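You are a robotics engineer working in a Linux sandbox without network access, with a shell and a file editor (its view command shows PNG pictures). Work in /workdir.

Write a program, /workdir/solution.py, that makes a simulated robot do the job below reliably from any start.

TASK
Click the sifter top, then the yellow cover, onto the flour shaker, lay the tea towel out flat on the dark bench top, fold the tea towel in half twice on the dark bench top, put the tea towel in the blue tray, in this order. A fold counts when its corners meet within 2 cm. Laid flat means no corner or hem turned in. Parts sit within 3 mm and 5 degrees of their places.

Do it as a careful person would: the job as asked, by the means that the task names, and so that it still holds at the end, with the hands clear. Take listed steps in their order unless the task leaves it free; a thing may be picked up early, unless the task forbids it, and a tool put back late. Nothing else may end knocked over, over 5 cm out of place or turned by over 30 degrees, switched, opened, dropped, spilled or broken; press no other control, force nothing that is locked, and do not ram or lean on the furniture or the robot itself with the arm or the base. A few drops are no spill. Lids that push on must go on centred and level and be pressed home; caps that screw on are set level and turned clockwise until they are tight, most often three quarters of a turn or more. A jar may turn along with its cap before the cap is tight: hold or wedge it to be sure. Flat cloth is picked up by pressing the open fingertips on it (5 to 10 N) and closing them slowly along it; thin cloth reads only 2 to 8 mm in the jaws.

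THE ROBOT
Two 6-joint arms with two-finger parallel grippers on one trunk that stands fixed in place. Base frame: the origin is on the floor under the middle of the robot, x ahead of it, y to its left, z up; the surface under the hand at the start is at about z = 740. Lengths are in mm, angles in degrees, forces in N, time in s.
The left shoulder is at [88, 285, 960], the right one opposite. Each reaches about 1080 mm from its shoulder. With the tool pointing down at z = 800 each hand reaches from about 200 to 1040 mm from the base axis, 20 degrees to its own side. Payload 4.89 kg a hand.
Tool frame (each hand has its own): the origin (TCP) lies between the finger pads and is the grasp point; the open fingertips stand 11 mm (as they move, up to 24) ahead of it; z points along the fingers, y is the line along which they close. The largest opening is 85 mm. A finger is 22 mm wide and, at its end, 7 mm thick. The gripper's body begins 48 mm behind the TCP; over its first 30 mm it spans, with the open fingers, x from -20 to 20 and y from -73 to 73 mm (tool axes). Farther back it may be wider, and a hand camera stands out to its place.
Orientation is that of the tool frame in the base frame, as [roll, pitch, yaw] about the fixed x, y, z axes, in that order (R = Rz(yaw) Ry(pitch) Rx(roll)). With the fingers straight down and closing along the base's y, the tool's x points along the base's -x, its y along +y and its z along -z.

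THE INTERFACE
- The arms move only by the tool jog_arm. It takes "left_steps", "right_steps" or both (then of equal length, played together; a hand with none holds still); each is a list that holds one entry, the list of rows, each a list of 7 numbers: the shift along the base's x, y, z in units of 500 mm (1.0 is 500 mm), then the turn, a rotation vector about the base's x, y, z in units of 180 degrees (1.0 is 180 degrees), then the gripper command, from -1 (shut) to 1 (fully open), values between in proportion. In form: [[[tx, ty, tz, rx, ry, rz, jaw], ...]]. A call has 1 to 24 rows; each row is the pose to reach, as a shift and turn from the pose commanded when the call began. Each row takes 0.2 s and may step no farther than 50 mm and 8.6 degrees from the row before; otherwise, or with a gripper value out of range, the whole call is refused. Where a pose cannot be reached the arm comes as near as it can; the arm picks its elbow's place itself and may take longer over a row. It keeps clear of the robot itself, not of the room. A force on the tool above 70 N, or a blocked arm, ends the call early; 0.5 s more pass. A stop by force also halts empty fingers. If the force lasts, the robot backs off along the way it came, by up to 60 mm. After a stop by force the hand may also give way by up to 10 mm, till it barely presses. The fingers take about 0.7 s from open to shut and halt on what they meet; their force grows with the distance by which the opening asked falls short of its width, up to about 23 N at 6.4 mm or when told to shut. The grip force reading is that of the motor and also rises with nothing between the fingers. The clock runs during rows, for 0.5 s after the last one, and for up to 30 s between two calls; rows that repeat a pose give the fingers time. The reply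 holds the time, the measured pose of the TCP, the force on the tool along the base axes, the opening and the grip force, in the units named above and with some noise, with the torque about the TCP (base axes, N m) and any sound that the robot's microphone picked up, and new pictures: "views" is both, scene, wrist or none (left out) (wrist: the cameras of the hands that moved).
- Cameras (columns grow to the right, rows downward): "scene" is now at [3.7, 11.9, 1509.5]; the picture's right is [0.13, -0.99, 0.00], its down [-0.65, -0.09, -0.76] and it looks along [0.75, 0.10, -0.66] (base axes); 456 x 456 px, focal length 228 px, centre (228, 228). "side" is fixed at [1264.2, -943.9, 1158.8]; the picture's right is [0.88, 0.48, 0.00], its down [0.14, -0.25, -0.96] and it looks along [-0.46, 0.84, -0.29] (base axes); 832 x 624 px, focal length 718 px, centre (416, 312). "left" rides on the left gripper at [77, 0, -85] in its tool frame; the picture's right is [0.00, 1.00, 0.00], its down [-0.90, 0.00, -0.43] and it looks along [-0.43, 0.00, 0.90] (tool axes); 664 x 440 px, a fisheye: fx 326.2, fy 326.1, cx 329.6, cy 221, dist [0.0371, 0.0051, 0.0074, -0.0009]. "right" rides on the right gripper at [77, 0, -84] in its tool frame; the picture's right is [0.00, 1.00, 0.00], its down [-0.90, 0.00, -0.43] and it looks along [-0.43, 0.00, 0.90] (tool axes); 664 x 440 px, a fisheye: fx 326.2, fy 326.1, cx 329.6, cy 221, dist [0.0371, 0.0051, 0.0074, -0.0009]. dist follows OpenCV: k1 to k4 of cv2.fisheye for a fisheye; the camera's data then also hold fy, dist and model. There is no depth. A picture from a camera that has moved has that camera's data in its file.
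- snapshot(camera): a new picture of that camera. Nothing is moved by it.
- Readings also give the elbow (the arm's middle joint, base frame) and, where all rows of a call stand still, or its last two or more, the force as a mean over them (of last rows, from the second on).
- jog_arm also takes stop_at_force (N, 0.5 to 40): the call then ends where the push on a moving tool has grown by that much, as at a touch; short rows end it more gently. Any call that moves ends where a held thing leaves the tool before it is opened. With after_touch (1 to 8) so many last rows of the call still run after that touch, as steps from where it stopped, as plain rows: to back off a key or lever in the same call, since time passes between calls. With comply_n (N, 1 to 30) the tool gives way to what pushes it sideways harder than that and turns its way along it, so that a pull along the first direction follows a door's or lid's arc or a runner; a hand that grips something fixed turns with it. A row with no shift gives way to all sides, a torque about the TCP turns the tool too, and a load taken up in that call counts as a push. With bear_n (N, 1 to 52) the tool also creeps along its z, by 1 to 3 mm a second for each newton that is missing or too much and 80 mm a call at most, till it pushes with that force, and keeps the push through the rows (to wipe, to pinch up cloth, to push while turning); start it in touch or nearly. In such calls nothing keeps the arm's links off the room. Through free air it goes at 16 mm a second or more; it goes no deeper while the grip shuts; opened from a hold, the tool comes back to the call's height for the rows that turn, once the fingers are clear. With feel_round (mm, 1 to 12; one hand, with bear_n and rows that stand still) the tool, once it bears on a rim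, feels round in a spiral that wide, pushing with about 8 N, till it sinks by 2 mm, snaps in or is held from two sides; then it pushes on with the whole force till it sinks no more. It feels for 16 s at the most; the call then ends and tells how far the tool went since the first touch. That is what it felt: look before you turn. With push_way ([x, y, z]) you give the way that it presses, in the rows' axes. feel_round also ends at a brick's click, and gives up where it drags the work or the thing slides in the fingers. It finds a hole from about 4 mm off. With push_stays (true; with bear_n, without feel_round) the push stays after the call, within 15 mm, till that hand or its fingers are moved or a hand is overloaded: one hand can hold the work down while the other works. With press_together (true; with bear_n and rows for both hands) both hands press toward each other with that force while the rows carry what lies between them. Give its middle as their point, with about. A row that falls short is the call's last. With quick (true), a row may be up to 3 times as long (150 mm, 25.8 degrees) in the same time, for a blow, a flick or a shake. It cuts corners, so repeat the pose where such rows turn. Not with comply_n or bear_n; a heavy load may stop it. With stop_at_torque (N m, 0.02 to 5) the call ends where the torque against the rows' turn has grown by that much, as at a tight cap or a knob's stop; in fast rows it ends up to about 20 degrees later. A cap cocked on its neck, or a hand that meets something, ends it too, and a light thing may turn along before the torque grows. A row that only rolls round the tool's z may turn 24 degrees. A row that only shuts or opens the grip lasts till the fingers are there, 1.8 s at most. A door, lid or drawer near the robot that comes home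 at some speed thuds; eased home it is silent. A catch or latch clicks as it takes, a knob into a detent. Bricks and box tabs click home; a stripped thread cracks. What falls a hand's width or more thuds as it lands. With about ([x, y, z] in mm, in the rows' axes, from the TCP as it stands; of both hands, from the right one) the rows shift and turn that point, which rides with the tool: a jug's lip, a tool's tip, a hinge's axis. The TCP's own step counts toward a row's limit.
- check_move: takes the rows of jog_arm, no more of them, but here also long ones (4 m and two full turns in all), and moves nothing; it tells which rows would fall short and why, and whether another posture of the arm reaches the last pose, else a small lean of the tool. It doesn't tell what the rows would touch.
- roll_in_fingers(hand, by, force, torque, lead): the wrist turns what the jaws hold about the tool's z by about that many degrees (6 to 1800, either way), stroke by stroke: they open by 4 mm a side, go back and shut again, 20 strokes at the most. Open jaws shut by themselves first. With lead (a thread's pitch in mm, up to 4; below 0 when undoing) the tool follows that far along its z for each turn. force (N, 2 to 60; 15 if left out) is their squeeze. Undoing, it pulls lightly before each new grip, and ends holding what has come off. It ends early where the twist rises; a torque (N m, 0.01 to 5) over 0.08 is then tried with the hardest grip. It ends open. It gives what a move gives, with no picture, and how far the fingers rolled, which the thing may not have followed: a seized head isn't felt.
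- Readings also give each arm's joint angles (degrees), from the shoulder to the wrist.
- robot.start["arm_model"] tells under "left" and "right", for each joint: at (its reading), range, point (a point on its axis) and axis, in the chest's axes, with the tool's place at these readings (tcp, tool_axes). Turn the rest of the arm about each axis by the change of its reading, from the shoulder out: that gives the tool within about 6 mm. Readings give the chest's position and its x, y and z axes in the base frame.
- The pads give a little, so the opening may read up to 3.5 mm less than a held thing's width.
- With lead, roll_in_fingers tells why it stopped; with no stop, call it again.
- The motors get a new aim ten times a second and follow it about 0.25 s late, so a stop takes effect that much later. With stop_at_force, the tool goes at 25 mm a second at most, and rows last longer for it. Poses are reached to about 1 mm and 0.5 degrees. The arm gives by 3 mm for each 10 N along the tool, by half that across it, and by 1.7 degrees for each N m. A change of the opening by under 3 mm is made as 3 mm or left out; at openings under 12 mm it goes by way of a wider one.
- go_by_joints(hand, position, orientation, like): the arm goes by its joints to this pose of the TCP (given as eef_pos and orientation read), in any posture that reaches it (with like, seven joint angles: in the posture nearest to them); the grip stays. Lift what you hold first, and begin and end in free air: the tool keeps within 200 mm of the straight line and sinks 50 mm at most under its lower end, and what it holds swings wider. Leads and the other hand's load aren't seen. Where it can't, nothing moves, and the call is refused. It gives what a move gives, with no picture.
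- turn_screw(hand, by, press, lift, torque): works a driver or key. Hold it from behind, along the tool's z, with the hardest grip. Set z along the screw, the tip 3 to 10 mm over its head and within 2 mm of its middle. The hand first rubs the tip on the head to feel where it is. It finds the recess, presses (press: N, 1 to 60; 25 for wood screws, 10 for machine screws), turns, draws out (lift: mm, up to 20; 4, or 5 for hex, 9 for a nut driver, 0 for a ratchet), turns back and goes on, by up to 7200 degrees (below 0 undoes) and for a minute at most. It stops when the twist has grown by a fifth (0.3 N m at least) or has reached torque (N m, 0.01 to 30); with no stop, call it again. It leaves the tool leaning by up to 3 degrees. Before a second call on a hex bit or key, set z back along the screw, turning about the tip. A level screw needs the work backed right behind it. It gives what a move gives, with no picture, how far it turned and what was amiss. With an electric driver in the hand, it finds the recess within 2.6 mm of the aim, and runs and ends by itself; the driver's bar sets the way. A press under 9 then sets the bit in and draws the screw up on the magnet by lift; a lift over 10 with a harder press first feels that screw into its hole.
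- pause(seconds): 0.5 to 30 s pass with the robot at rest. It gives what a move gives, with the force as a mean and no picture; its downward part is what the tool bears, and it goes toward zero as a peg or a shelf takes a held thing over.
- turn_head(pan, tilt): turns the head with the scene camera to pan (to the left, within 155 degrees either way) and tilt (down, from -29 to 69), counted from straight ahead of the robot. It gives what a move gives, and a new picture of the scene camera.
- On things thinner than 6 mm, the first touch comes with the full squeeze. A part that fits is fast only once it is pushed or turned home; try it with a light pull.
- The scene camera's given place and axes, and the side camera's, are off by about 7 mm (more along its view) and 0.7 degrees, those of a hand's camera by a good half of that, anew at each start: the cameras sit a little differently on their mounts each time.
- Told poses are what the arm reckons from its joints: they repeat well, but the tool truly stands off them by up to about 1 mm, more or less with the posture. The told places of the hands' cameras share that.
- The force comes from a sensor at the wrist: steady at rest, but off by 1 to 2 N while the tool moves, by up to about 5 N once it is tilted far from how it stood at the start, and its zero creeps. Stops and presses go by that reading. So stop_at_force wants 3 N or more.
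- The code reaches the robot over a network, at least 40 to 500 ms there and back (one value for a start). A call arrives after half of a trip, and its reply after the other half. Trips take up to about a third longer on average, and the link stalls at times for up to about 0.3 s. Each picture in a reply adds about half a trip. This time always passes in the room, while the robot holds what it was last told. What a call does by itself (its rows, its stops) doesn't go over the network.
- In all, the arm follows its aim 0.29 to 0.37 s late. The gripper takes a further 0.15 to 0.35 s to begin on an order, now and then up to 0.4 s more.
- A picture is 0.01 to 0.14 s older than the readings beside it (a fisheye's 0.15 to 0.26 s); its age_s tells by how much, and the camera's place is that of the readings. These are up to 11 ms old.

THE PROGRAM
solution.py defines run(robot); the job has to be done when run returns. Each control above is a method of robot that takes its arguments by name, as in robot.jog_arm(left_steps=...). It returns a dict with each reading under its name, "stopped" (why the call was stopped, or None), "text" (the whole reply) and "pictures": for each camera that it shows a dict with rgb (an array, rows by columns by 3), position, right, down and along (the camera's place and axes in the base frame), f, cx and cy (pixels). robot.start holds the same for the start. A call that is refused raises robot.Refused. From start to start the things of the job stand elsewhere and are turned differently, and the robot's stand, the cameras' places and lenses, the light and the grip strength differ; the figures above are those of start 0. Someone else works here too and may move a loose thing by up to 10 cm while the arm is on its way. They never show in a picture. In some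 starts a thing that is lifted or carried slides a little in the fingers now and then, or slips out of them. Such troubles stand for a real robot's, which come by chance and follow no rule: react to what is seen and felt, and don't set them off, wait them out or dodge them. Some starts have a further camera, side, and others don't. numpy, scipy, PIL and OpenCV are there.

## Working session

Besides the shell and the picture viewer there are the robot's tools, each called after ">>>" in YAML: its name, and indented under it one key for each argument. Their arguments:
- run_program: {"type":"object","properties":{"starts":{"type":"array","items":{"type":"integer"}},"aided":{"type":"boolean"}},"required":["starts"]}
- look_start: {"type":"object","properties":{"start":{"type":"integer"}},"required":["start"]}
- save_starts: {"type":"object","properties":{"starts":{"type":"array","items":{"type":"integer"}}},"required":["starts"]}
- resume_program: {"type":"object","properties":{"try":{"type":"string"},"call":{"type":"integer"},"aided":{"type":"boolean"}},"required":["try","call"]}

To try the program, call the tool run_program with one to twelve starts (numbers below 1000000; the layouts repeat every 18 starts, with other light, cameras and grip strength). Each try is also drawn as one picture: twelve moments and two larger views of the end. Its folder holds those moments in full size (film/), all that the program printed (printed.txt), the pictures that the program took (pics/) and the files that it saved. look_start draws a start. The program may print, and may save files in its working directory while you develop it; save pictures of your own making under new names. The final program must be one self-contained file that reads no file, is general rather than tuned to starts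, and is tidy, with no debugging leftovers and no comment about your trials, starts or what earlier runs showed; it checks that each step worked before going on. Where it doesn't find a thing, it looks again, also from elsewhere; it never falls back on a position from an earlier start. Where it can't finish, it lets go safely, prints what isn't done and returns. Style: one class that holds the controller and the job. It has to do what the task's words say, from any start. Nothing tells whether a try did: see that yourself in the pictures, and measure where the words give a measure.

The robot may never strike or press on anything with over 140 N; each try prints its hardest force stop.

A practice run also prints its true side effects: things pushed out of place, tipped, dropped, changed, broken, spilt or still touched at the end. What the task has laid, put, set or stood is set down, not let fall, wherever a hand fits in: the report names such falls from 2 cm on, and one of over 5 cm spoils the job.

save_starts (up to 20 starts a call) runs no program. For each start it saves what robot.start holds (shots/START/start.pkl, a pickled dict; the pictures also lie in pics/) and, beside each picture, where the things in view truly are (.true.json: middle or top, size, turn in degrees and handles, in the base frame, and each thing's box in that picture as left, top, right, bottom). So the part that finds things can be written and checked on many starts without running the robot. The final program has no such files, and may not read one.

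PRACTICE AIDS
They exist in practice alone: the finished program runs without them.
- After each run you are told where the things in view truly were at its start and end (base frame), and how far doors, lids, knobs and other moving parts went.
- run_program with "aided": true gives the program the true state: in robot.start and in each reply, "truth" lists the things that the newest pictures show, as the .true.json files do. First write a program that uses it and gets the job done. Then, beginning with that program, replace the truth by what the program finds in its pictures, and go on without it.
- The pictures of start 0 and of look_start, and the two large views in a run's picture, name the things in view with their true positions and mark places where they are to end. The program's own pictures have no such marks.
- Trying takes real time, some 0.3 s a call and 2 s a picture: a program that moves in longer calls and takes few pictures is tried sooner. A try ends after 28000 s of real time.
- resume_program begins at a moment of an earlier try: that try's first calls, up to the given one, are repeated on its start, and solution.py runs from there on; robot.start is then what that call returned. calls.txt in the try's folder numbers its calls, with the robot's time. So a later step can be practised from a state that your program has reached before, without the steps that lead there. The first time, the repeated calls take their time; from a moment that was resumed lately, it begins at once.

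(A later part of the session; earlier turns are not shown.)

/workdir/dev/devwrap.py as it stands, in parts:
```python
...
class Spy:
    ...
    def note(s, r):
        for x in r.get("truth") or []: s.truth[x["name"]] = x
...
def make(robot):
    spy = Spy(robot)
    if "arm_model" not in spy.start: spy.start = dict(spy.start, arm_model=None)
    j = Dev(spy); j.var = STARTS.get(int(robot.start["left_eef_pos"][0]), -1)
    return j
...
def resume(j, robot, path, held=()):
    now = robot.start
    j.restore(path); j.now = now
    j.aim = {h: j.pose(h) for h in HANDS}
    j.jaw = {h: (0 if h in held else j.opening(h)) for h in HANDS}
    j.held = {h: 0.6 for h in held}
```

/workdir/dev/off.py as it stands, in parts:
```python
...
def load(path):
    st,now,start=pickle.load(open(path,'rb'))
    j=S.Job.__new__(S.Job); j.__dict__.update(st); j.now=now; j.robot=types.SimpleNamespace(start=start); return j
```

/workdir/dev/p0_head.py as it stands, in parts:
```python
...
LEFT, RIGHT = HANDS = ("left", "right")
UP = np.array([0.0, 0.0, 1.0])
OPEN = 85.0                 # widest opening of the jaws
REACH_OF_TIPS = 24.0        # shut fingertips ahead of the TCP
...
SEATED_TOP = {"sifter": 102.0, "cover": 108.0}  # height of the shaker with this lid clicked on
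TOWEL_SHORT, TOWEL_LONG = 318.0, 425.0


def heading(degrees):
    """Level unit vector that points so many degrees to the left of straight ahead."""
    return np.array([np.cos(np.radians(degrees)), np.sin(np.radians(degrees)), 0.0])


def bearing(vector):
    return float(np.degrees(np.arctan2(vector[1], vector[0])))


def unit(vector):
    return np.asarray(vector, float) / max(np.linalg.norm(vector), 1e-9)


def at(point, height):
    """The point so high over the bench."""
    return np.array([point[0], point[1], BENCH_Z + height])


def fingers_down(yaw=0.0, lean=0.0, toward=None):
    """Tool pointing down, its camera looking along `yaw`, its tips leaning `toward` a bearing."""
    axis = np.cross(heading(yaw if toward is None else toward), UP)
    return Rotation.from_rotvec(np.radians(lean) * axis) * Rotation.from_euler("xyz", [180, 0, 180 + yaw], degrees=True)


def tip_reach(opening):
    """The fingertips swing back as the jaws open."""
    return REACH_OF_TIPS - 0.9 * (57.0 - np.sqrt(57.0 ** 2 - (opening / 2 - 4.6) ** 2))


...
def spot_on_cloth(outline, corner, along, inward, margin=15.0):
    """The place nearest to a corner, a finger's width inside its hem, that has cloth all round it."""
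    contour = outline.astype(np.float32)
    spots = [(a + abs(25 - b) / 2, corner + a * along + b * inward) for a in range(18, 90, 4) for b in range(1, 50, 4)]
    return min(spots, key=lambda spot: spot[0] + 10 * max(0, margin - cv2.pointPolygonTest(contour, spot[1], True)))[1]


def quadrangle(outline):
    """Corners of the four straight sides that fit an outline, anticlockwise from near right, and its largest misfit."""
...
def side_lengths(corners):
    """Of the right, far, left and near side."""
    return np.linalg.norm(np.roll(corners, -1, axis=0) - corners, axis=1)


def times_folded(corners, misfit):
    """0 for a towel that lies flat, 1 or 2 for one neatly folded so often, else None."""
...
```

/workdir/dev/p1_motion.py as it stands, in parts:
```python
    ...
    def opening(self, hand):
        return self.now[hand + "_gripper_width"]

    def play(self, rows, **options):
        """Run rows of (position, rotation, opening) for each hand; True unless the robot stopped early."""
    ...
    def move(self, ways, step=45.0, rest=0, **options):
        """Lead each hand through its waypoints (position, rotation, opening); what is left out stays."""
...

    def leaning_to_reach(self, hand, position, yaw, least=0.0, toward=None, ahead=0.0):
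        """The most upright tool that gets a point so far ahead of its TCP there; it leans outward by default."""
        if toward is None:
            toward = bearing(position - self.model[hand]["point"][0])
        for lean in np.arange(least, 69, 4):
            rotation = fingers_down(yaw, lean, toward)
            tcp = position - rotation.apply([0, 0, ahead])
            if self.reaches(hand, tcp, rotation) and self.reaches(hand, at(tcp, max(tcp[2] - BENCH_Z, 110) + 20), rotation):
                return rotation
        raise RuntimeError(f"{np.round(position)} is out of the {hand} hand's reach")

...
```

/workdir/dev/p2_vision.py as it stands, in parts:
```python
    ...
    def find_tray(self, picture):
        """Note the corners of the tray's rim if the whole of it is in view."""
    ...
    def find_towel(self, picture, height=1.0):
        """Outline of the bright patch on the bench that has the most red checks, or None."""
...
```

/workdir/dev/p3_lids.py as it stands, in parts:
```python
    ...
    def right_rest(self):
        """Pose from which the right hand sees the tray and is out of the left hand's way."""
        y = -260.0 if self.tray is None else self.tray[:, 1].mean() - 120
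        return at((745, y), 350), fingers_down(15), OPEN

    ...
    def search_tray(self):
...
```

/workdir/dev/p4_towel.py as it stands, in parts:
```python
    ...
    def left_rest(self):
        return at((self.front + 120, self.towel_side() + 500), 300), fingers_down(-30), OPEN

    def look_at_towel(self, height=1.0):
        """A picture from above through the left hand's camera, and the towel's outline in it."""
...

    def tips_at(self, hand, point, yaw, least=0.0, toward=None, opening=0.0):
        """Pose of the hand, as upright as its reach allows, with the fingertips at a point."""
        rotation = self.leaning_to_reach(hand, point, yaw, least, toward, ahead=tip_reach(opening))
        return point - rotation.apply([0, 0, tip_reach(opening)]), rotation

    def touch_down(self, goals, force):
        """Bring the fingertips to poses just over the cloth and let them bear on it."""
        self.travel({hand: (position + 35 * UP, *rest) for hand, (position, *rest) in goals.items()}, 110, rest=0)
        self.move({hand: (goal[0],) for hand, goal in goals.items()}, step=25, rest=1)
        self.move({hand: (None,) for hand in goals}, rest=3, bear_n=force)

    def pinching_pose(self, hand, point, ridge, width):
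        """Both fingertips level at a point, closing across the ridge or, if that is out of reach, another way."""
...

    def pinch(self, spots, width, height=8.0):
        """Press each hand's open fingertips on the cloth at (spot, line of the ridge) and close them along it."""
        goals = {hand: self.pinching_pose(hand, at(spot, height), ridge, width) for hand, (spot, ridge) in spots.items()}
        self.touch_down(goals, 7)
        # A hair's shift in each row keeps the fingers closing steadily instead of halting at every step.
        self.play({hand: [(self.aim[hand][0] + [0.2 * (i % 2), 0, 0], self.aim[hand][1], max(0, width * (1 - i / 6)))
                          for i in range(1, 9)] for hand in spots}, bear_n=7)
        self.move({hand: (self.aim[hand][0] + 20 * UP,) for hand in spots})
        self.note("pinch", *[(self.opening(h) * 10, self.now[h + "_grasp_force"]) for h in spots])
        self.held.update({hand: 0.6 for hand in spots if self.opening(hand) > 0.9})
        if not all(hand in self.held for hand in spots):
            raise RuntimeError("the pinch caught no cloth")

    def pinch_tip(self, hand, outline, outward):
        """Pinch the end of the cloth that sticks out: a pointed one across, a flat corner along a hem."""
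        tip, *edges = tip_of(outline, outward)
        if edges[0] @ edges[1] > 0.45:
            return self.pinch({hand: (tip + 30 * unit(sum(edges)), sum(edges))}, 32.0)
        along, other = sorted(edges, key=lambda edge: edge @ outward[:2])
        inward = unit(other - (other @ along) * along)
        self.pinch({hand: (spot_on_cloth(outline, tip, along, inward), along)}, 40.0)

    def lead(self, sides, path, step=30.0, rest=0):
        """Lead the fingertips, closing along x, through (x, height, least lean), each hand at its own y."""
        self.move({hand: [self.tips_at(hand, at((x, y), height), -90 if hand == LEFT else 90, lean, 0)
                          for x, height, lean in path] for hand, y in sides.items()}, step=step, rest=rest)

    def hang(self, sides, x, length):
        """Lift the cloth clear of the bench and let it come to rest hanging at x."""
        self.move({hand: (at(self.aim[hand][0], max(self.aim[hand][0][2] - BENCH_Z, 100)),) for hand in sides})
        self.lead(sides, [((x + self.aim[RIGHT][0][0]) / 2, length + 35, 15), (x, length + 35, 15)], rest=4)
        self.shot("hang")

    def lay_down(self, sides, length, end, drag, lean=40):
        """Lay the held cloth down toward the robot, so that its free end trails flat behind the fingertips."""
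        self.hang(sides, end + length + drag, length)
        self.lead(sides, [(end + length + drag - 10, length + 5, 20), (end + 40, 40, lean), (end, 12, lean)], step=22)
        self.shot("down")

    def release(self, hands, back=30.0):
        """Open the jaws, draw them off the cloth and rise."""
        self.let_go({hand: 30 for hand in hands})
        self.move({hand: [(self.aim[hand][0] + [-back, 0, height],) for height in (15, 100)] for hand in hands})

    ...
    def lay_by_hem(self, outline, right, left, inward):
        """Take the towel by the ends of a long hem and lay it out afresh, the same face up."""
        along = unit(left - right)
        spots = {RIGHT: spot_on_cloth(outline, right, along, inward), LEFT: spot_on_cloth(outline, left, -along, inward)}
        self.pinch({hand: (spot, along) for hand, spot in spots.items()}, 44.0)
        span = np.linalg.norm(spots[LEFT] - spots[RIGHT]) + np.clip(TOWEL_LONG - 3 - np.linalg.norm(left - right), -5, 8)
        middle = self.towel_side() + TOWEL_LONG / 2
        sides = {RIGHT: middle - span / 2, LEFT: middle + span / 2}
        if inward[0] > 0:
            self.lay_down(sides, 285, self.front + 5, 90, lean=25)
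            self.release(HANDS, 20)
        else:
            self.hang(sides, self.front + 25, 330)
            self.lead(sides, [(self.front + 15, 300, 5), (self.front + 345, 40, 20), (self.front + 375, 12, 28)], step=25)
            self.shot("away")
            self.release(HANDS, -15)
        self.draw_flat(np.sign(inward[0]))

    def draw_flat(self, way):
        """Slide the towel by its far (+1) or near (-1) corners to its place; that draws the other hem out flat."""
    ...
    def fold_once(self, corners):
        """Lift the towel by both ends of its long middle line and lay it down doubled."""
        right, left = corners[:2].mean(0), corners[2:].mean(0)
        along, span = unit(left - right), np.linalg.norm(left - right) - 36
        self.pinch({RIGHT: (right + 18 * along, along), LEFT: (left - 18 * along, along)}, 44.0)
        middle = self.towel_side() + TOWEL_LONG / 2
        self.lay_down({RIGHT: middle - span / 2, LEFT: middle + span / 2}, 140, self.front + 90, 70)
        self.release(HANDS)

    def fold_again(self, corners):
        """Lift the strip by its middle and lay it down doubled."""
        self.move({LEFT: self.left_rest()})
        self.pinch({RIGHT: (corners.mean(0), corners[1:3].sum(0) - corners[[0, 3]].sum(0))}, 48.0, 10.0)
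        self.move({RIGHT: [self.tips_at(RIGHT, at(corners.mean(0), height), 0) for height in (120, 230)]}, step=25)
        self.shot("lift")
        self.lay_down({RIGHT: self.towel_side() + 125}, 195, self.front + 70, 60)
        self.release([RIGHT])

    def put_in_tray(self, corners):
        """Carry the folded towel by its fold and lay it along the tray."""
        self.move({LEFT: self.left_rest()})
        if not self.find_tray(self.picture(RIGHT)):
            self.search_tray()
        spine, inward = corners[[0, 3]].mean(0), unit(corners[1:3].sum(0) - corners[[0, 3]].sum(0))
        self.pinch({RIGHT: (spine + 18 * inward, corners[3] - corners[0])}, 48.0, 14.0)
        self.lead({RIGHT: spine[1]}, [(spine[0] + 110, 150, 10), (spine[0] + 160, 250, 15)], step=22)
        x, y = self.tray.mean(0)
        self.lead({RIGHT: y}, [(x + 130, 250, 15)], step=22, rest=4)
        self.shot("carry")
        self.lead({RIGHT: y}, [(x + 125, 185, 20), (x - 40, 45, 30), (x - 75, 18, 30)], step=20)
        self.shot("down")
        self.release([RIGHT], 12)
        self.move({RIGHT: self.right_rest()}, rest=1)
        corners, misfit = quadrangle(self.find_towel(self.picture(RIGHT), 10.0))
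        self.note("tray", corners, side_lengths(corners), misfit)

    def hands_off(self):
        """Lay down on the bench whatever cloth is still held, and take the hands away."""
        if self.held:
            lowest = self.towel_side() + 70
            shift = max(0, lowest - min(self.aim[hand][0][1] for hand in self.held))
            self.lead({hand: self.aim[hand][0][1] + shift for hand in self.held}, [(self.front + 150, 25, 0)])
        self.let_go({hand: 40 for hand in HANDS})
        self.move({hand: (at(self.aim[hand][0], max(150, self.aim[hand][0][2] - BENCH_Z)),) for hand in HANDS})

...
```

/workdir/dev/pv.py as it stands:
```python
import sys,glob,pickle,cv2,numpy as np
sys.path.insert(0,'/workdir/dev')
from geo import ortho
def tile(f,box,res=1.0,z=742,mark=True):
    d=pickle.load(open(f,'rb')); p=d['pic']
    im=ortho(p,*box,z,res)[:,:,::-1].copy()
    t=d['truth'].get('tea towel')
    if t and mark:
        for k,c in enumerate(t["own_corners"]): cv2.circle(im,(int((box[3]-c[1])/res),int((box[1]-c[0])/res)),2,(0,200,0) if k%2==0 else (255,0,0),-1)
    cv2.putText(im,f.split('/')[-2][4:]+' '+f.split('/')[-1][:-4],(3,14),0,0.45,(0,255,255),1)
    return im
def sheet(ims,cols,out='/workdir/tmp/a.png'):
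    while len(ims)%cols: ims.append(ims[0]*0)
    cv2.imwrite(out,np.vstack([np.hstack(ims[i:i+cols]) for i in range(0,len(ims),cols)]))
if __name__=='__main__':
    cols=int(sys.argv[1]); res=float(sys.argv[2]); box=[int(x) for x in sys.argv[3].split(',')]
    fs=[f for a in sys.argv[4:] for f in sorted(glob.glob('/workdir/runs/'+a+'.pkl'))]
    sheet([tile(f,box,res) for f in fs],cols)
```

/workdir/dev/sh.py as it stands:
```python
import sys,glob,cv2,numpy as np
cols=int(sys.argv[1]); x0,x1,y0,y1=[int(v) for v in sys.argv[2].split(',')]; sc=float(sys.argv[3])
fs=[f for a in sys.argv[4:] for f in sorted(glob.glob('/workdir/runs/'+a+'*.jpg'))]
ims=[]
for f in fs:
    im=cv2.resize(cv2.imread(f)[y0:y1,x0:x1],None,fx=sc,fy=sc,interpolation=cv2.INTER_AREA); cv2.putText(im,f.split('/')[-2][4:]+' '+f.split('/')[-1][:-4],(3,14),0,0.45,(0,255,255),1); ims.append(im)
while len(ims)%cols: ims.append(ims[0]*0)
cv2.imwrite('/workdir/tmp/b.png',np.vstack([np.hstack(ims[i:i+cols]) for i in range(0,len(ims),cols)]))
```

View /workdir/tmp/b.png

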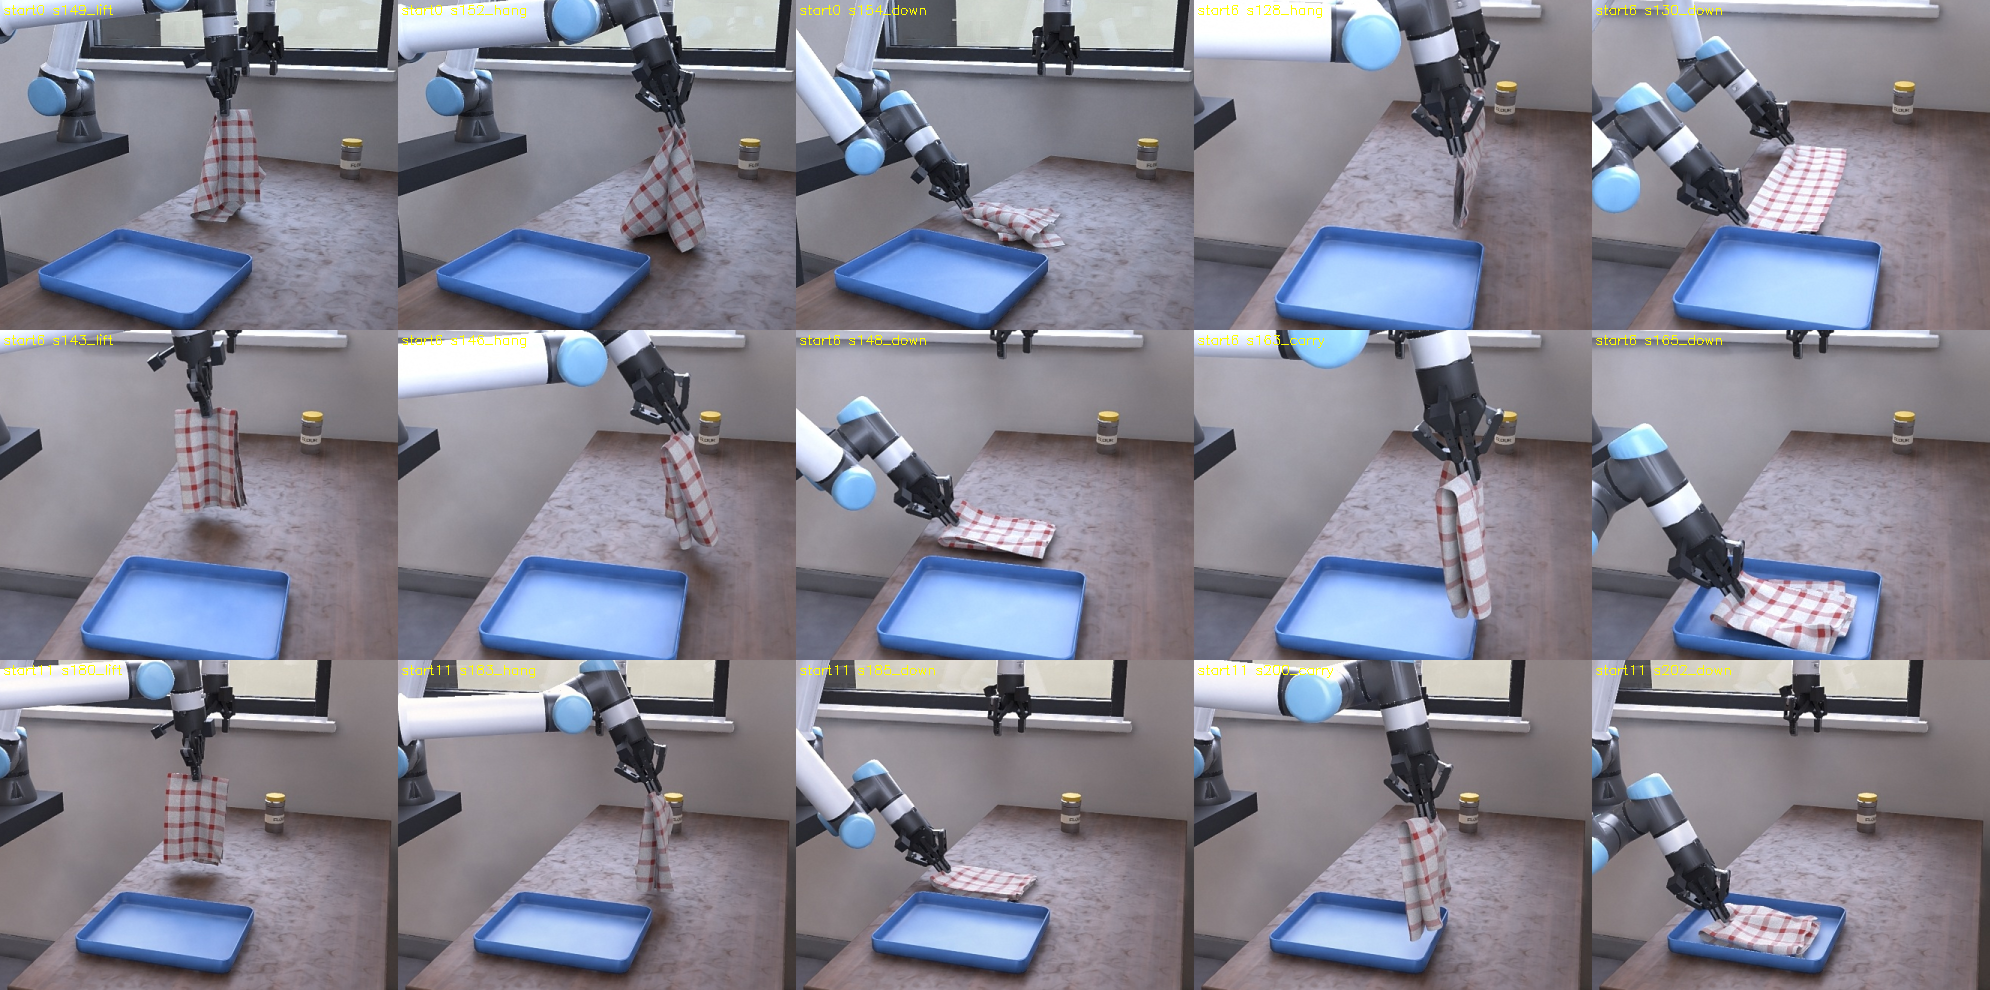

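```bash
cd /workdir/runs; for s in 0 6 11; do grep -E "(fold_once|fold_again|put_in_tray)>pinch.*bear_n" 017_start$s/log.txt | sed -E "s/\{'bear_n': 7\}//; s/ \[.?'(bore|the|it).*//" | cut -c1-190; done; for p in 5:112 5:192 8:148 9:102 10:156 12:100 12:111 13:158 11:53; do s=${p%:*}; n=${p#*:}; echo "== $p"; grep -E "^($((n-2))|$((n-1))|$n) " 017_start$s/log.txt | cut -d' ' -f4- | sed -E "s/'bear_n': //; s/\[.?'.*//" | cut -c1-170; done
```

```text
129 t=255.9 fold_once>pinch>touch_down  | l [776.2, 327.8, 764.4] F[-1.7, -0.1, 9.4] w45.3 g1.6 | r [765.2, -65.3, 763.4] F[-1.2, -0.4, 7.2] w44.4 g1.8 
130 t=260.8 do_towel>fold_once>pinch  | l [775.9, 327.4, 766.7] F[-2.4, -0.3, 7.9] w2.3 g22.5 | r [766.0, -65.4, 766.0] F[1.2, -0.2, 6.3] w2.3 g22.0 
145 t=288.0 fold_again>pinch>touch_down  | r [738.0, 142.7, 763.3] F[-1.1, 0.4, 6.8] w48.8 g1.1 
146 t=293.6 do_towel>fold_again>pinch  | r [738.5, 143.0, 766.3] F[0.5, -1.4, 6.4] w2.3 g17.9 
123 t=282.6 fold_once>pinch>touch_down  | l [756.0, 400.9, 762.8] F[0.2, -0.2, 5.9] w44.3 g0.6 | r [784.0, 7.0, 763.2] F[-1.6, -2.0, 7.4] w44.3 g1.4 
124 t=291.7 do_towel>fold_once>pinch  | l [756.2, 400.7, 765.4] F[0.3, -0.3, 7.3] w5.3 g4.9 | r [784.5, 6.9, 765.2] F[0.7, -1.1, 7.9] w2.5 g39.7 
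139 t=324.1 fold_again>pinch>touch_down  | r [730.4, 215.4, 763.6] F[-0.5, -0.6, 2.5] w48.0 g0.1 
140 t=333.2 do_towel>fold_again>pinch  | r [731.1, 215.6, 766.4] F[0.4, -1.6, 7.2] w5.3 g6.2 
158 t=371.0 put_in_tray>pinch>touch_down  | r [648.8, 124.7, 765.4] F[0.2, -1.2, 0.9] w48.4 g0.1 
159 t=375.5 do_towel>put_in_tray>pinch  | r [649.6, 124.9, 767.0] F[0.7, -0.6, 6.7] w3.7 g39.6 
160 t=359.0 fold_once>pinch>touch_down  | l [758.3, 374.7, 762.6] F[-1.3, 0.0, 9.4] w44.7 g1.4 | r [762.0, -22.8, 763.6] F[-1.7, -0.2, 8.0] w44.3 g1.4 
161 t=363.4 do_towel>fold_once>pinch  | l [759.0, 373.9, 765.1] F[0.9, -0.1, 6.8] w2.3 g39.3 | r [762.6, -22.9, 765.8] F[1.0, -0.1, 7.7] w2.3 g40.8 
176 t=391.7 fold_again>pinch>touch_down  | r [733.2, 166.0, 763.5] F[-0.8, -0.7, 5.6] w48.3 g0.6 
177 t=400.4 do_towel>fold_again>pinch  | r [733.1, 165.9, 766.6] F[0.8, -0.5, 8.1] w6.7 g7.0 
195 t=433.0 put_in_tray>pinch>touch_down  | r [647.4, 80.2, 765.3] F[0.8, 0.0, 4.0] w48.3 g0.4 
196 t=442.5 do_towel>put_in_tray>pinch  | r [648.2, 80.9, 768.3] F[0.9, 1.8, 6.4] w3.1 g40.5 
== 5:112
{7} | l [613.6, 365.7, 763.1] F[0.0, 0.9, 7.3] w44.6 g1.1 | r [635.0, -29.4, 762.2] F[-1.5, -1.6, 9.8] w45.4 g1.7 
{7} | l [614.3, 365.4, 765.8] F[0.6, 1.1, 6.7] w0.7 g33.4 | r [636.1, -29.0, 764.7] F[1.2, -0.6, 7.2] w5.8 g4.6 
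{} | l [613.6, 365.3, 782.3] F[0.0, 0.4, -0.2] w0.7 g33.7 | r [634.1, -29.0, 780.2] F[0.1, 0.2, -0.7] w2.5 g33.5 
== 5:192
{7} | l [595.0, 425.8, 763.3] F[-1.3, 0.2, 5.8] w32.0 g0.6 
{7} | l [594.6, 425.4, 763.9] F[-3.4, 0.0, 6.9] w0.0 g27.2 
{} | l [594.9, 425.4, 782.0] F[0.0, 0.2, -0.2] w0.0 g27.6 
== 8:148
{7} | l [882.8, 422.2, 764.1] F[-0.8, -0.6, 9.3] w44.6 g1.2 | r [888.4, 23.2, 765.6] F[-0.3, -0.8, 5.7] w44.9 g1.2 
{7} | l [883.1, 422.4, 766.7] F[-0.9, -1.1, 6.5] w8.9 g6.3 | r [888.0, 23.8, 768.1] F[-1.0, 0.1, 7.5] w5.9 g31.7 
{} | l [882.2, 422.5, 782.5] F[-0.1, -0.7, -0.5] w0.0 g19.9 | r [888.0, 22.7, 783.6] F[0.4, 0.3, 0.0] w2.3 g17.3 
== 9:102
{7} | l [600.2, 405.0, 764.2] F[-1.2, 0.2, 0.5] w43.9 g0.1 | r [795.8, 55.5, 763.1] F[-2.1, -0.3, 8.8] w44.9 g1.6 
{7} | l [600.4, 404.8, 763.9] F[-1.7, -0.1, 6.5] w0.0 g24.2 | r [796.1, 55.7, 765.6] F[0.4, -0.1, 7.5] w2.4 g30.2 
{} | l [600.2, 404.6, 781.8] F[-0.8, -0.1, -0.2] w0.0 g24.5 | r [795.1, 55.3, 780.2] F[-0.4, 1.0, 0.1] w2.4 g29.8 
== 10:156
{7} | r [838.9, 207.4, 769.7] F[0.0, 0.1, 3.3] w31.9 g0.1 
{7} | r [844.5, 206.7, 766.4] F[1.4, 0.7, 7.8] w0.0 g24.1 
{} | r [844.2, 206.7, 782.5] F[0.1, 0.9, 2.4] w0.0 g23.8 
== 12:100
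{7} | r [752.6, 90.8, 951.3] F[0.5, 0.3, 0.2] w40.0 g0.1 
{7} | r [753.5, 85.9, 928.2] F[0.4, 0.2, 0.0] w0.0 g29.6 
{} | r [753.6, 86.2, 948.3] F[0.5, 0.4, -0.3] w0.0 g30.2 
== 12:111
{7} | l [609.1, 403.7, 764.0] F[-1.1, -0.6, 7.6] w44.0 g0.8 | r [808.4, 144.6, 765.7] F[-0.6, 1.6, 7.3] w44.3 g1.4 
{7} | l [609.9, 404.0, 766.2] F[0.9, -0.8, 6.2] w0.0 g31.9 | r [808.3, 144.8, 767.7] F[-0.2, 1.0, 7.8] w2.4 g38.4 
{} | l [609.1, 403.5, 782.7] F[-0.3, -0.6, -0.1] w0.0 g32.4 | r [808.5, 143.6, 782.8] F[0.9, 0.8, 0.1] w2.4 g38.7 
== 13:158
{7} | l [887.3, 358.2, 763.8] F[-1.5, 0.5, 9.4] w45.1 g1.7 | r [870.8, -41.9, 763.8] F[0.0, 0.9, 3.3] w44.8 g0.4 
{7} | l [887.6, 358.1, 766.6] F[0.6, 0.3, 6.9] w8.8 g6.2 | r [871.1, -41.9, 765.5] F[-1.4, 0.8, 7.1] w2.9 g13.8 
{} | l [886.9, 357.7, 782.0] F[0.4, 0.3, 0.2] w0.0 g2.0 | r [870.7, -41.8, 781.8] F[0.3, 1.3, -0.2] w2.9 g13.9 
== 11:53
{} | l [818.5, 201.6, 770.7] F[0.1, 0.7, 0.9] w39.9 g0.0 
{7} | l [818.6, 201.3, 766.3] F[0.4, 1.1, 6.5] w40.3 g0.9 
{7} | l [818.8, 202.2, 768.3] F[0.8, 0.9, 0.7] w29.6 g0.0 
```

```bash
cd /workdir/dev; python3 - <<'E'
import re
s=open('p1_motion.py').read() if 'def leaning_to_reach' in open('p1_motion.py').read() else None
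f='p1_motion.py' if s else 'p0_head.py'
s=open(f).read()
s=s.replace("def leaning_to_reach(self, hand, position, yaw, least=0.0, toward=None, ahead=0.0):","def leaning_to_reach(self, hand, position, yaw, least=0.0, toward=None, ahead=0.0, splay=0.0):")
s=s.replace("            rotation = fingers_down(yaw, lean, toward)\n            tcp =","            rotation = fingers_down(yaw, lean, toward) * Rotation.from_euler(\"y\", -splay, degrees=True)\n            tcp =")
open(f,'w').write(s)
s=open('p4_towel.py').read()
s=s.replace('''    def tips_at(self, hand, point, yaw, least=0.0, toward=None, opening=0.0):
        """Pose of the hand, as upright as its reach allows, with the fingertips at a point."""
        rotation = self.leaning_to_reach(hand, point, yaw, least, toward, ahead=tip_reach(opening))
        return point - rotation.apply([0, 0, tip_reach(opening)]), rotation
''','''    def tips_at(self, hand, point, yaw, least=0.0, toward=None, splay=0.0):
        """Pose of the hand, as upright as its reach allows, with the shut fingertips at a point."""
        rotation = self.leaning_to_reach(hand, point, yaw, least, toward, REACH_OF_TIPS, splay)
        return point - rotation.apply([0, 0, REACH_OF_TIPS]), rotation
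''')
a=s.index("    def pinch(self"); b=s.index("    def pinch_tip")
s=s[:a]+'''    def pinch(self, goals, force=7):
        """Press each hand's open fingertips on the cloth at (position, rotation, opening) and close them along it."""
        self.touch_down(goals, force)
        # A hair's shift in each row keeps the fingers closing steadily instead of halting at every step.
        self.play({hand: [(self.aim[hand][0] + [0.2 * (i % 2), 0, 0], rotation, max(0, width * (1 - i / 6)))
                          for i in range(1, 9)] for hand, (_, rotation, width) in goals.items()}, bear_n=force)
        if max(map(self.opening, goals)) > 6:
            self.move({hand: (None,) for hand in goals}, rest=2, bear_n=2)
        self.move({hand: (self.aim[hand][0] + 20 * UP,) for hand in goals})
        self.note("pinch", *[(self.opening(h) * 10, self.now[h + "_grasp_force"]) for h in goals])
        self.held.update({hand: 0.6 for hand in goals if self.opening(hand) > 0.9})
        if not all(hand in self.held for hand in goals):
            raise RuntimeError("the pinch caught no cloth")

    def pinch_at(self, spots, ridge, width):
        self.pinch({hand: self.pinching_pose(hand, at(spot, 8), ridge, width) for hand, spot in spots.items()})

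    def pinch_close(self, right, left, width):
        """Pinch up a short ridge at both ends; the hands lean apart to leave each other room."""
        goals = {}
        for hand, spot, turn in ((RIGHT, right, 0), (LEFT, left, -180)):
            rotation = fingers_down(bearing(left - right) + turn, SPLAY)
            goals[hand] = (at(spot, 14) - rotation.apply([0, 0, tip_reach(width)]), rotation, width)
        self.pinch(goals)

'''+s[b:]
s=s.replace('''self.pinch({hand: (tip + 30 * unit(sum(edges)), sum(edges))}, 32.0)''','''self.pinch_at({hand: tip + 30 * unit(sum(edges))}, sum(edges), 32.0)''')
s=s.replace('''self.pinch({hand: (spot_on_cloth(outline, tip, along, inward), along)}, 40.0)''','''self.pinch_at({hand: spot_on_cloth(outline, tip, along, inward)}, along, 40.0)''')
s=s.replace('''self.pinch({hand: (spot, along) for hand, spot in spots.items()}, 44.0)''','''self.pinch_at(spots, along, 44.0)''')
s=s.replace('''self.pinch({RIGHT: (right + 18 * along, along), LEFT: (left - 18 * along, along)}, 44.0)''','''self.pinch_at({RIGHT: right + 18 * along, LEFT: left - 18 * along}, along, 44.0)''')
s=s.replace('''        self.move({hand: [self.tips_at(hand, at((x, y), height), -90 if hand == LEFT else 90, lean, 0)
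''','''        splay = SPLAY if 0 < np.ptp(list(sides.values())) < 200 else 0
        self.move({hand: [self.tips_at(hand, at((x, y), height), -90 if hand == LEFT else 90, lean, 0, splay)
''')
s=s.replace('''            self.release(HANDS, 20)
        else:
            self.hang(sides, self.front + 25, 330)
            self.lead(sides, [(self.front + 15, 300, 5), (self.front + 345, 40, 20), (self.front + 375, 12, 28)], step=25)
            self.shot("away")
            self.release(HANDS, -15)
        self.draw_flat(np.sign(inward[0]))
''','''            self.release(HANDS, 20)
        else:
            self.hang(sides, self.front - 30, 320)
            self.lead(sides, [(self.front + x, height, lean) for x, height, lean
                              in ((-30, 205, 5), (140, 105, 5), (345, 40, 20), (375, 12, 28))], step=25)
            self.shot("away")
            self.release(HANDS, -15)
            self.draw_flat(-1)
''')
a=s.index("    def fold_again"); b=s.index("    def hands_off")
s=s[:a]+'''    def fold_again(self, corners):
        """Lift the strip by both ends of its short middle line, swing it round and lay it down doubled."""
        near, far = corners[[0, 3]].mean(0), corners[1:3].mean(0)
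        middle, across, span = (near + far) / 2, unit(far - near), np.linalg.norm(far - near) - 32
        self.pinch_close(middle - span / 2 * across, middle + span / 2 * across, 48.0)
        stages = [(110, bearing(across)), (230, bearing(across))] + [(230, yaw) for yaw in np.linspace(bearing(across), 90, 9)]
        self.move({hand: [self.tips_at(hand, at(middle, height) - span / 2 * heading(yaw + turn), yaw + turn, splay=SPLAY)
                          for height, yaw in stages] for hand, turn in ((RIGHT, 0), (LEFT, -180))}, step=25)
        self.shot("lift")
        self.lay_down({RIGHT: middle[1] - span / 2, LEFT: middle[1] + span / 2}, 200, self.front + 70, 60)
        self.release(HANDS)

    def put_in_tray(self, corners):
        """Carry the folded towel by both ends of its fold and lay it along the tray."""
        if not self.find_tray(self.picture(RIGHT)):
            self.search_tray()
        right, left = corners[[0, 3]] + 18 * unit(corners[1:3].sum(0) - corners[[0, 3]].sum(0))
        along, span = unit(left - right), np.linalg.norm(left - right) - 36
        self.pinch_close(right + 18 * along, left - 18 * along, 48.0)
        x, y = (right + left) / 2
        self.lead({RIGHT: y - span / 2, LEFT: y + span / 2}, [(x + 110, 150, 10), (x + 160, 250, 15)], step=22)
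        x, y = self.tray.mean(0)
        sides = {RIGHT: y - span / 2, LEFT: y + span / 2}
        self.lead(sides, [(x + 110, 250, 15)], step=22, rest=4)
        self.shot("carry")
        self.lead(sides, [(x + 110, 205, 20), (x + 20, 150, 30), (x - 70, 50, 35), (x - 90, 18, 35)], step=20)
        self.shot("down")
        self.release(HANDS, 12)
        self.move({LEFT: self.left_rest(), RIGHT: self.right_rest()}, rest=1)
        corners, misfit = quadrangle(self.find_towel(self.picture(RIGHT), 10.0))
        self.note("tray", corners, side_lengths(corners), misfit)

'''+s[b:]
open('p4_towel.py','w').write(s)
s=open('p0_head.py').read()
s=s.replace("TOWEL_SHORT, TOWEL_LONG = 318.0, 425.0\n","TOWEL_SHORT, TOWEL_LONG = 318.0, 425.0\nSPLAY = 16.0                # how far hands that work close together lean apart\n")
open('p0_head.py','w').write(s)
E
cat > r4.py <<'E'
def look(j, h=3.5):
    picture, outline = j.look_at_towel(h); corners, misfit = quadrangle(outline)
    j.note("look", str(times_folded(corners, misfit)), side_lengths(corners), misfit); return corners
def run(robot):
    j = make(robot)
    try:
        resume(j, robot, "/workdir/runs/017_start0/cp_f1.pkl")
        j.fold_again(look(j))
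        j.put_in_tray(look(j, 6))
    except Exception:
        print(traceback.format_exc()[-400:], file=j.robot.notes, flush=True)
E
./mk.sh p0_head.py p1_motion.py p2_vision.py p3_lids.py p4_towel.py devwrap.py r4.py; python3 fake.py; grep CHECK ../runs/017_start0/notes.txt; sed -n 140,143p ../runs/017_start0/calls.txt | cut -c1-100; python3 - <<'E'
import pickle
st,now,start=pickle.load(open('/workdir/runs/017_start0/cp_f1.pkl','rb')); print(start['arm_model']['left']['range'], now['left_joint angles'], now['right_joint angles'])
E
```

```text
ok
013_start0 -70.0
  short left [790. 142. 850.] ['fold_again', 'pinch_close', 'pinch', 'touch_down', 'travel']
  short left [790. 142. 809.] ['fold_again', 'pinch_close', 'pinch', 'touch_down', 'travel']
  short left [790. 142. 792.] ['fold_again', 'pinch_close', 'pinch', 'touch_down']
  short left [790. 142. 774.] ['fold_again', 'pinch_close', 'pinch', 'touch_down']
  short left [790. 142. 774.] ['fold_again', 'pinch_close', 'pinch', 'touch_down']
  short left [790. 142. 774.] ['fold_again', 'pinch_close', 'pinch', 'touch_down']
  short left [790. 142. 774.] ['fold_again', 'pinch_close', 'pinch', 'touch_down']
  short left [790. 142. 774.] ['fold_again', 'pinch_close', 'pinch', 'touch_down']
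  short left [790. 142. 774.] ['fold_again', 'pinch_close']
  short left [790. 142. 774.] ['fold_again', 'pinch_close']
  short left [790. 142. 774.] ['fold_again', 'pinch_close']
  short left [790. 142. 774.] ['fold_again', 'pinch_close']
  short left [790. 142. 774.] ['fold_again', 'pinch_close']
  short left [790. 142. 794.] ['fold_again', 'pinch_close', 'pinch']
  short left [790. 142. 794.] ['fold_again', 'pinch_close', 'pinch']
CHECKPOINT lids call 62 t=100 real 227
CHECKPOINT flat call 126 t=250 real 945
CHECKPOINT f1 call 141 t=279 real 1080
140 279.1 s jog_arm
141 279.2 s snapshot
142 281.4 s jog_arm
143 285.2 s jog_arm
[[-170.0, 170.0], [-95.0, 112.0], [0.0, 0.0], [2.0, 164.0], [-66.0, 273.0], [-170.0, 170.0], [-175.0, 175.0]] [8.4, 36.0, 0.0, 42.5, 78.8, 90.0, 8.5] [-6.7, 25.3, 0.0, 66.6, 91.9, 90.4, -21.6]Traceback (most recent call last):
  File "/workdir/dev/fake.py", line 30, in <module>
    j.look_at_towel();j.fold_once(rect(597,915,y,y+425)[0]); j.look_at_towel(); j.fold_again(rect(640,800,y,y+425)[0]); j.look_at_towel(); j.put_in_tray(rect(620,832,y+45,y+205)[0])
                                                                                ~~~~~~~~~~~~^^^^^^^^^^^^^^^^^^^^^^^^^^
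  File "/workdir/solution.py", line 894, in fold_again
    self.move({hand: [self.tips_at(hand, at(middle, height) - span / 2 * heading(yaw + turn), yaw + turn, splay=SPLAY)
                      ~~~~~~~~~~~~^^^^^^^^^^^^^^^^^^^^^^^^^^^^^^^^^^^^^^^^^^^^^^^^^^^^^^^^^^^^^^^^^^^^^^^^^^^^^^^^^^^^
  File "/workdir/solution.py", line 725, in tips_at
    rotation = self.leaning_to_reach(hand, point, yaw, least, toward, REACH_OF_TIPS, splay)
  File "/workdir/solution.py", line 365, in leaning_to_reach
    raise RuntimeError(f"{np.round(position)} is out of the {hand} hand's reach")
RuntimeError: [784. 142. 850.] is out of the left hand's reach
```

```bash
cd /workdir/dev; python3 - <<'E'
s=open('p4_towel.py').read()
s=s.replace('''        for hand, spot, turn in ((RIGHT, right, 0), (LEFT, left, -180)):
            rotation = fingers_down(bearing(left - right) + turn, SPLAY)
''','''        for hand, spot in ((RIGHT, right), (LEFT, left)):
            rotation = fingers_down(bearing(left - right), -SIDE[hand] * SPLAY)
''')
s=s.replace('''        splay = SPLAY if 0 < np.ptp(list(sides.values())) < 200 else 0
        self.move({hand: [self.tips_at(hand, at((x, y), height), -90 if hand == LEFT else 90, lean, 0, splay)
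''','''        close = 0 < np.ptp(list(sides.values())) < 200
        self.move({hand: [self.tips_at(hand, at((x, y), height), 90 if close else -90 * SIDE[hand], lean, 0, -SIDE[hand] * SPLAY * close)
''')
s=s.replace('''        self.move({hand: [self.tips_at(hand, at(middle, height) - span / 2 * heading(yaw + turn), yaw + turn, splay=SPLAY)
                          for height, yaw in stages] for hand, turn in ((RIGHT, 0), (LEFT, -180))}, step=25)
''','''        self.move({hand: [self.tips_at(hand, at(middle, height) + side * span / 2 * heading(yaw), yaw, splay=-side * SPLAY)
                          for height, yaw in stages] for hand, side in SIDE.items()}, step=25)
''')
open('p4_towel.py','w').write(s)
s=open('p0_head.py').read()
s=s.replace("SPLAY = 16.0 ","SPLAY = 20.0 ").replace('UP = np.array([0.0, 0.0, 1.0])','SIDE = {LEFT: 1, RIGHT: -1}\nUP = np.array([0.0, 0.0, 1.0])')
open('p0_head.py','w').write(s)
E
./mk.sh p0_head.py p1_motion.py p2_vision.py p3_lids.py p4_towel.py devwrap.py r4.py; python3 fake.py
```

```text
ok
013_start0 -70.0
013_start2 -0.08497923242452998
```

>>> resume_program:
  try: "017_start0"
  call: 141
  aided: true

```text
start 0: the program ran to its end; ended at 362 s after 38 calls; force stops 0; side effects: none; picture: runs/018_start0/film.png
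truly, at the start (base frame, mm): flour shaker middle [653.0, 537.0, 784.0], turned -114.0 degrees; sifter top middle [682.0, 343.0, 751.0], turned 150.0 degrees; shaker cover middle [765.0, 599.0, 747.0], turned 11.0 degrees; tea towel middle [860.0, 106.0, 760.0], its own corners [[804.0, 229.0, 741.0], [800.0, 120.0, 741.0], [970.0, 1.0, 741.0], [823.0, 46.0, 773.0]], 20% lying open; dark bench top top [885.0, 100.0, 740.0], turned -90.0 degrees; linen tray top [780.0, -245.0, 744.0], turned -90.0 degrees; blue tray middle [780.0, -245.0, 755.0], turned -90.0 degrees
truly, at the end (base frame, mm): flour shaker middle [926.0, 571.0, 784.0], turned -115.0 degrees; sifter top middle [926.0, 571.0, 831.0], turned 147.0 degrees; shaker cover middle [926.0, 571.0, 841.0], turned 12.0 degrees; tea towel middle [773.0, -244.0, 749.0], its own corners [[855.0, -148.0, 750.0], [881.0, -191.0, 747.0], [882.0, -176.0, 746.0], [874.0, -176.0, 745.0]], 27% lying open; dark bench top top [885.0, 100.0, 740.0], turned -90.0 degrees; linen tray top [770.0, -245.0, 744.0], turned -90.0 degrees; blue tray middle [770.0, -245.0, 755.0], turned -90.0 degrees
```

```bash
cd /workdir/runs; d=$(ls -d 018*); cat $d/notes.txt; ls $d/*.jpg; cut -c1-230 $d/log.txt | grep -v snapshot | head -14
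```

```text
look #3 t282 1 [156,437,157,432] 7 | open 0.51 top 10 gaps [7, 8, 426, 433, 434, 441]
pinch #9 t303 [37,23] [44,22] 
look #22 t328 2 [223,158,227,156] 11 | open 0.26 top 33 gaps [13, 15, 18, 19, 22, 23]
pinch #29 t340 [37,22] [64,17] 
tray #38 t361 [219,179,212,156] 28 | open 0.27 top 31 gaps [8, 15, 16, 34, 39, 50]
018_start0/s012_lift.jpg
018_start0/s015_hang.jpg
018_start0/s017_down.jpg
018_start0/s032_carry.jpg
018_start0/s034_down.jpg
1 t=280.1 look>look_at_towel {} | r [745.3, -366.5, 1090.1] F[0.2, 0.6, -0.8] w85.1 g0.1 
2 t=281.6 look>look_at_towel>travel {} | l [767.5, 180.3, 1140.5] F[-0.7, -0.3, -0.1] w85.1 g0.1 
4 t=286.4 pinch>touch_down>travel {} | l [806.9, 143.3, 808.4] F[-0.8, -0.2, -1.7] w48.3 g0.1 | r [669.9, 141.8, 808.7] F[1.1, -0.5, -0.7] w48.3 g0.1 
5 t=287.6 pinch_close>pinch>touch_down {} | l [807.3, 143.5, 773.8] F[-1.2, -0.5, -1.3] w48.3 g0.1 | r [670.0, 141.6, 774.4] F[0.9, -0.2, -0.7] w48.3 g0.0 
6 t=290.0 pinch_close>pinch>touch_down {'bear_n': 7} | l [803.0, 143.4, 765.6] F[-1.1, 0.2, 9.3] w50.4 g5.9 | r [673.4, 142.6, 765.0] F[1.0, -0.1, 5.9] w48.8 g0.9 
7 t=299.1 fold_again>pinch_close>pinch {'bear_n': 7} | l [803.9, 143.8, 769.7] F[-1.2, 0.8, 7.5] w8.5 g7.6 | r [674.3, 141.7, 768.0] F[2.8, -0.9, 7.8] w8.1 g7.8 
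8 t=300.3 fold_again>pinch_close>pinch {'bear_n': 2} | l [804.3, 143.5, 769.9] F[-2.6, 0.7, 4.5] w7.6 g7.5 | r [673.6, 141.8, 768.3] F[3.6, 0.2, 4.1] w7.6 g5.9 
9 t=302.8 fold_again>pinch_close>pinch {} | l [804.1, 143.4, 786.0] F[-1.0, -0.5, -1.7] w4.4 g22.2 | r [672.9, 141.5, 785.5] F[1.0, -0.3, -1.1] w3.7 g22.8 
10 t=308.5 fold_again {} | l [752.0, 211.2, 988.6] F[-2.2, -6.2, -0.4] w4.4 g22.6 | r [722.7, 75.0, 990.4] F[0.8, 4.3, -0.4] w3.7 g23.0 
11 t=309.6 fold_again {} | l [737.5, 212.7, 989.3] F[-1.4, -4.8, -0.3] w4.4 g23.1 | r [736.5, 73.9, 990.1] F[-1.2, 3.7, -0.3] w3.7 g22.7 
13 t=310.6 fold_again>lay_down>hang {} | l [737.6, 212.7, 989.2] F[-1.3, -4.8, -0.5] w4.4 g22.3 | r [736.7, 73.8, 990.0] F[0.1, 4.2, -0.7] w3.7 g22.6 
14 t=313.4 lay_down>hang>lead {} | l [901.8, 212.5, 993.3] F[-1.2, -5.2, 0.4] w3.9 g22.8 | r [898.6, 73.2, 993.7] F[0.3, 3.5, -1.0] w3.7 g22.4 
16 t=317.8 fold_again>lay_down>lead {} | l [632.9, 212.6, 770.2] F[-0.4, -5.8, 3.4] w3.9 g23.0 | r [633.7, 72.9, 770.1] F[1.8, 4.5, -0.5] w3.7 g22.6 
18 t=319.5 release>let_go>set_jaws {} | l [632.5, 213.7, 770.0] F[-0.5, -2.2, 5.3] w30.8 g0.1 | r [633.6, 71.9, 769.8] F[1.6, 0.9, 1.8] w31.3 g0.0 
```

```bash
cd /workdir/dev; python3 sh.py 5 150,680,60,500 0.75 '018_start0/s0'; python3 pv.py 2 0.8 560,960,-400,300 '018_start0/022*' '018_start0/038*'; python3 - <<'E'
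import cv2,numpy as np
a=cv2.imread('/workdir/tmp/a.png'); b=cv2.imread('/workdir/tmp/b.png'); w=max(a.shape[1],b.shape[1])
cv2.imwrite('/workdir/tmp/a.png',np.vstack([np.pad(x,((0,0),(0,w-x.shape[1]),(0,0))) for x in (b,a)]))
E
cut -c1-200 ../runs/018_start0/log.txt | grep -v snapshot | sed -n '21,32p'
```

```text
27 t=338.4 put_in_tray>pinch_close>pinch {'bear_n': 7} | l [649.6, 205.3, 771.5] F[-0.2, -2.7, 8.1] w6.9 g18.7 | r [656.9, 77.1, 768.7] F[-1.7, 2.4, 7.9] w3.9 g23.1 
28 t=339.6 put_in_tray>pinch_close>pinch {'bear_n': 2} | l [649.1, 206.1, 771.5] F[-0.5, -4.3, 4.4] w6.9 g17.8 | r [656.2, 76.9, 769.0] F[-1.1, 2.5, 2.7] w3.9 g22.7 
29 t=340.5 put_in_tray>pinch_close>pinch {} | l [648.4, 206.2, 789.1] F[-1.1, -2.9, -0.3] w6.4 g17.1 | r [656.5, 75.3, 786.4] F[-0.7, 1.3, -0.9] w3.7 g21.7 
30 t=344.0 put_in_tray>lead {} | l [805.2, 207.9, 1009.8] F[-1.2, -7.3, 0.9] w6.0 g16.8 | r [806.4, 72.4, 1009.7] F[0.1, 5.6, -1.6] w3.7 g22.1 
31 t=349.2 put_in_tray>lead {} | l [878.2, -179.7, 1008.2] F[-0.8, -5.9, 2.0] w6.0 g16.5 | r [884.6, -314.9, 1009.2] F[0.2, 4.4, -0.5] w3.7 g21.5 
33 t=353.7 put_in_tray>lead {} | l [677.8, -179.7, 776.2] F[-0.9, -6.6, 3.0] w6.0 g16.5 | r [677.8, -316.0, 776.6] F[1.1, 5.0, -0.7] w3.7 g22.4 
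35 t=356.2 release>let_go>set_jaws {} | l [678.6, -180.5, 779.3] F[-0.3, -2.5, 7.2] w29.7 g0.1 | r [678.6, -315.4, 777.2] F[2.6, 1.1, 2.2] w29.2 g0.1 
36 t=357.5 put_in_tray>release {} | l [665.4, -177.6, 874.9] F[-0.4, -1.9, 2.0] w29.9 g0.1 | r [665.8, -317.2, 876.2] F[0.9, 0.2, -1.5] w29.7 g0.1 
37 t=361.4 put_in_tray {} | l [697.9, 431.6, 1038.6] F[-0.5, -0.2, -0.3] w85.1 g0.0 | r [744.7, -368.3, 1089.8] F[0.3, -0.1, -0.7] w85.1 g0.0 
```

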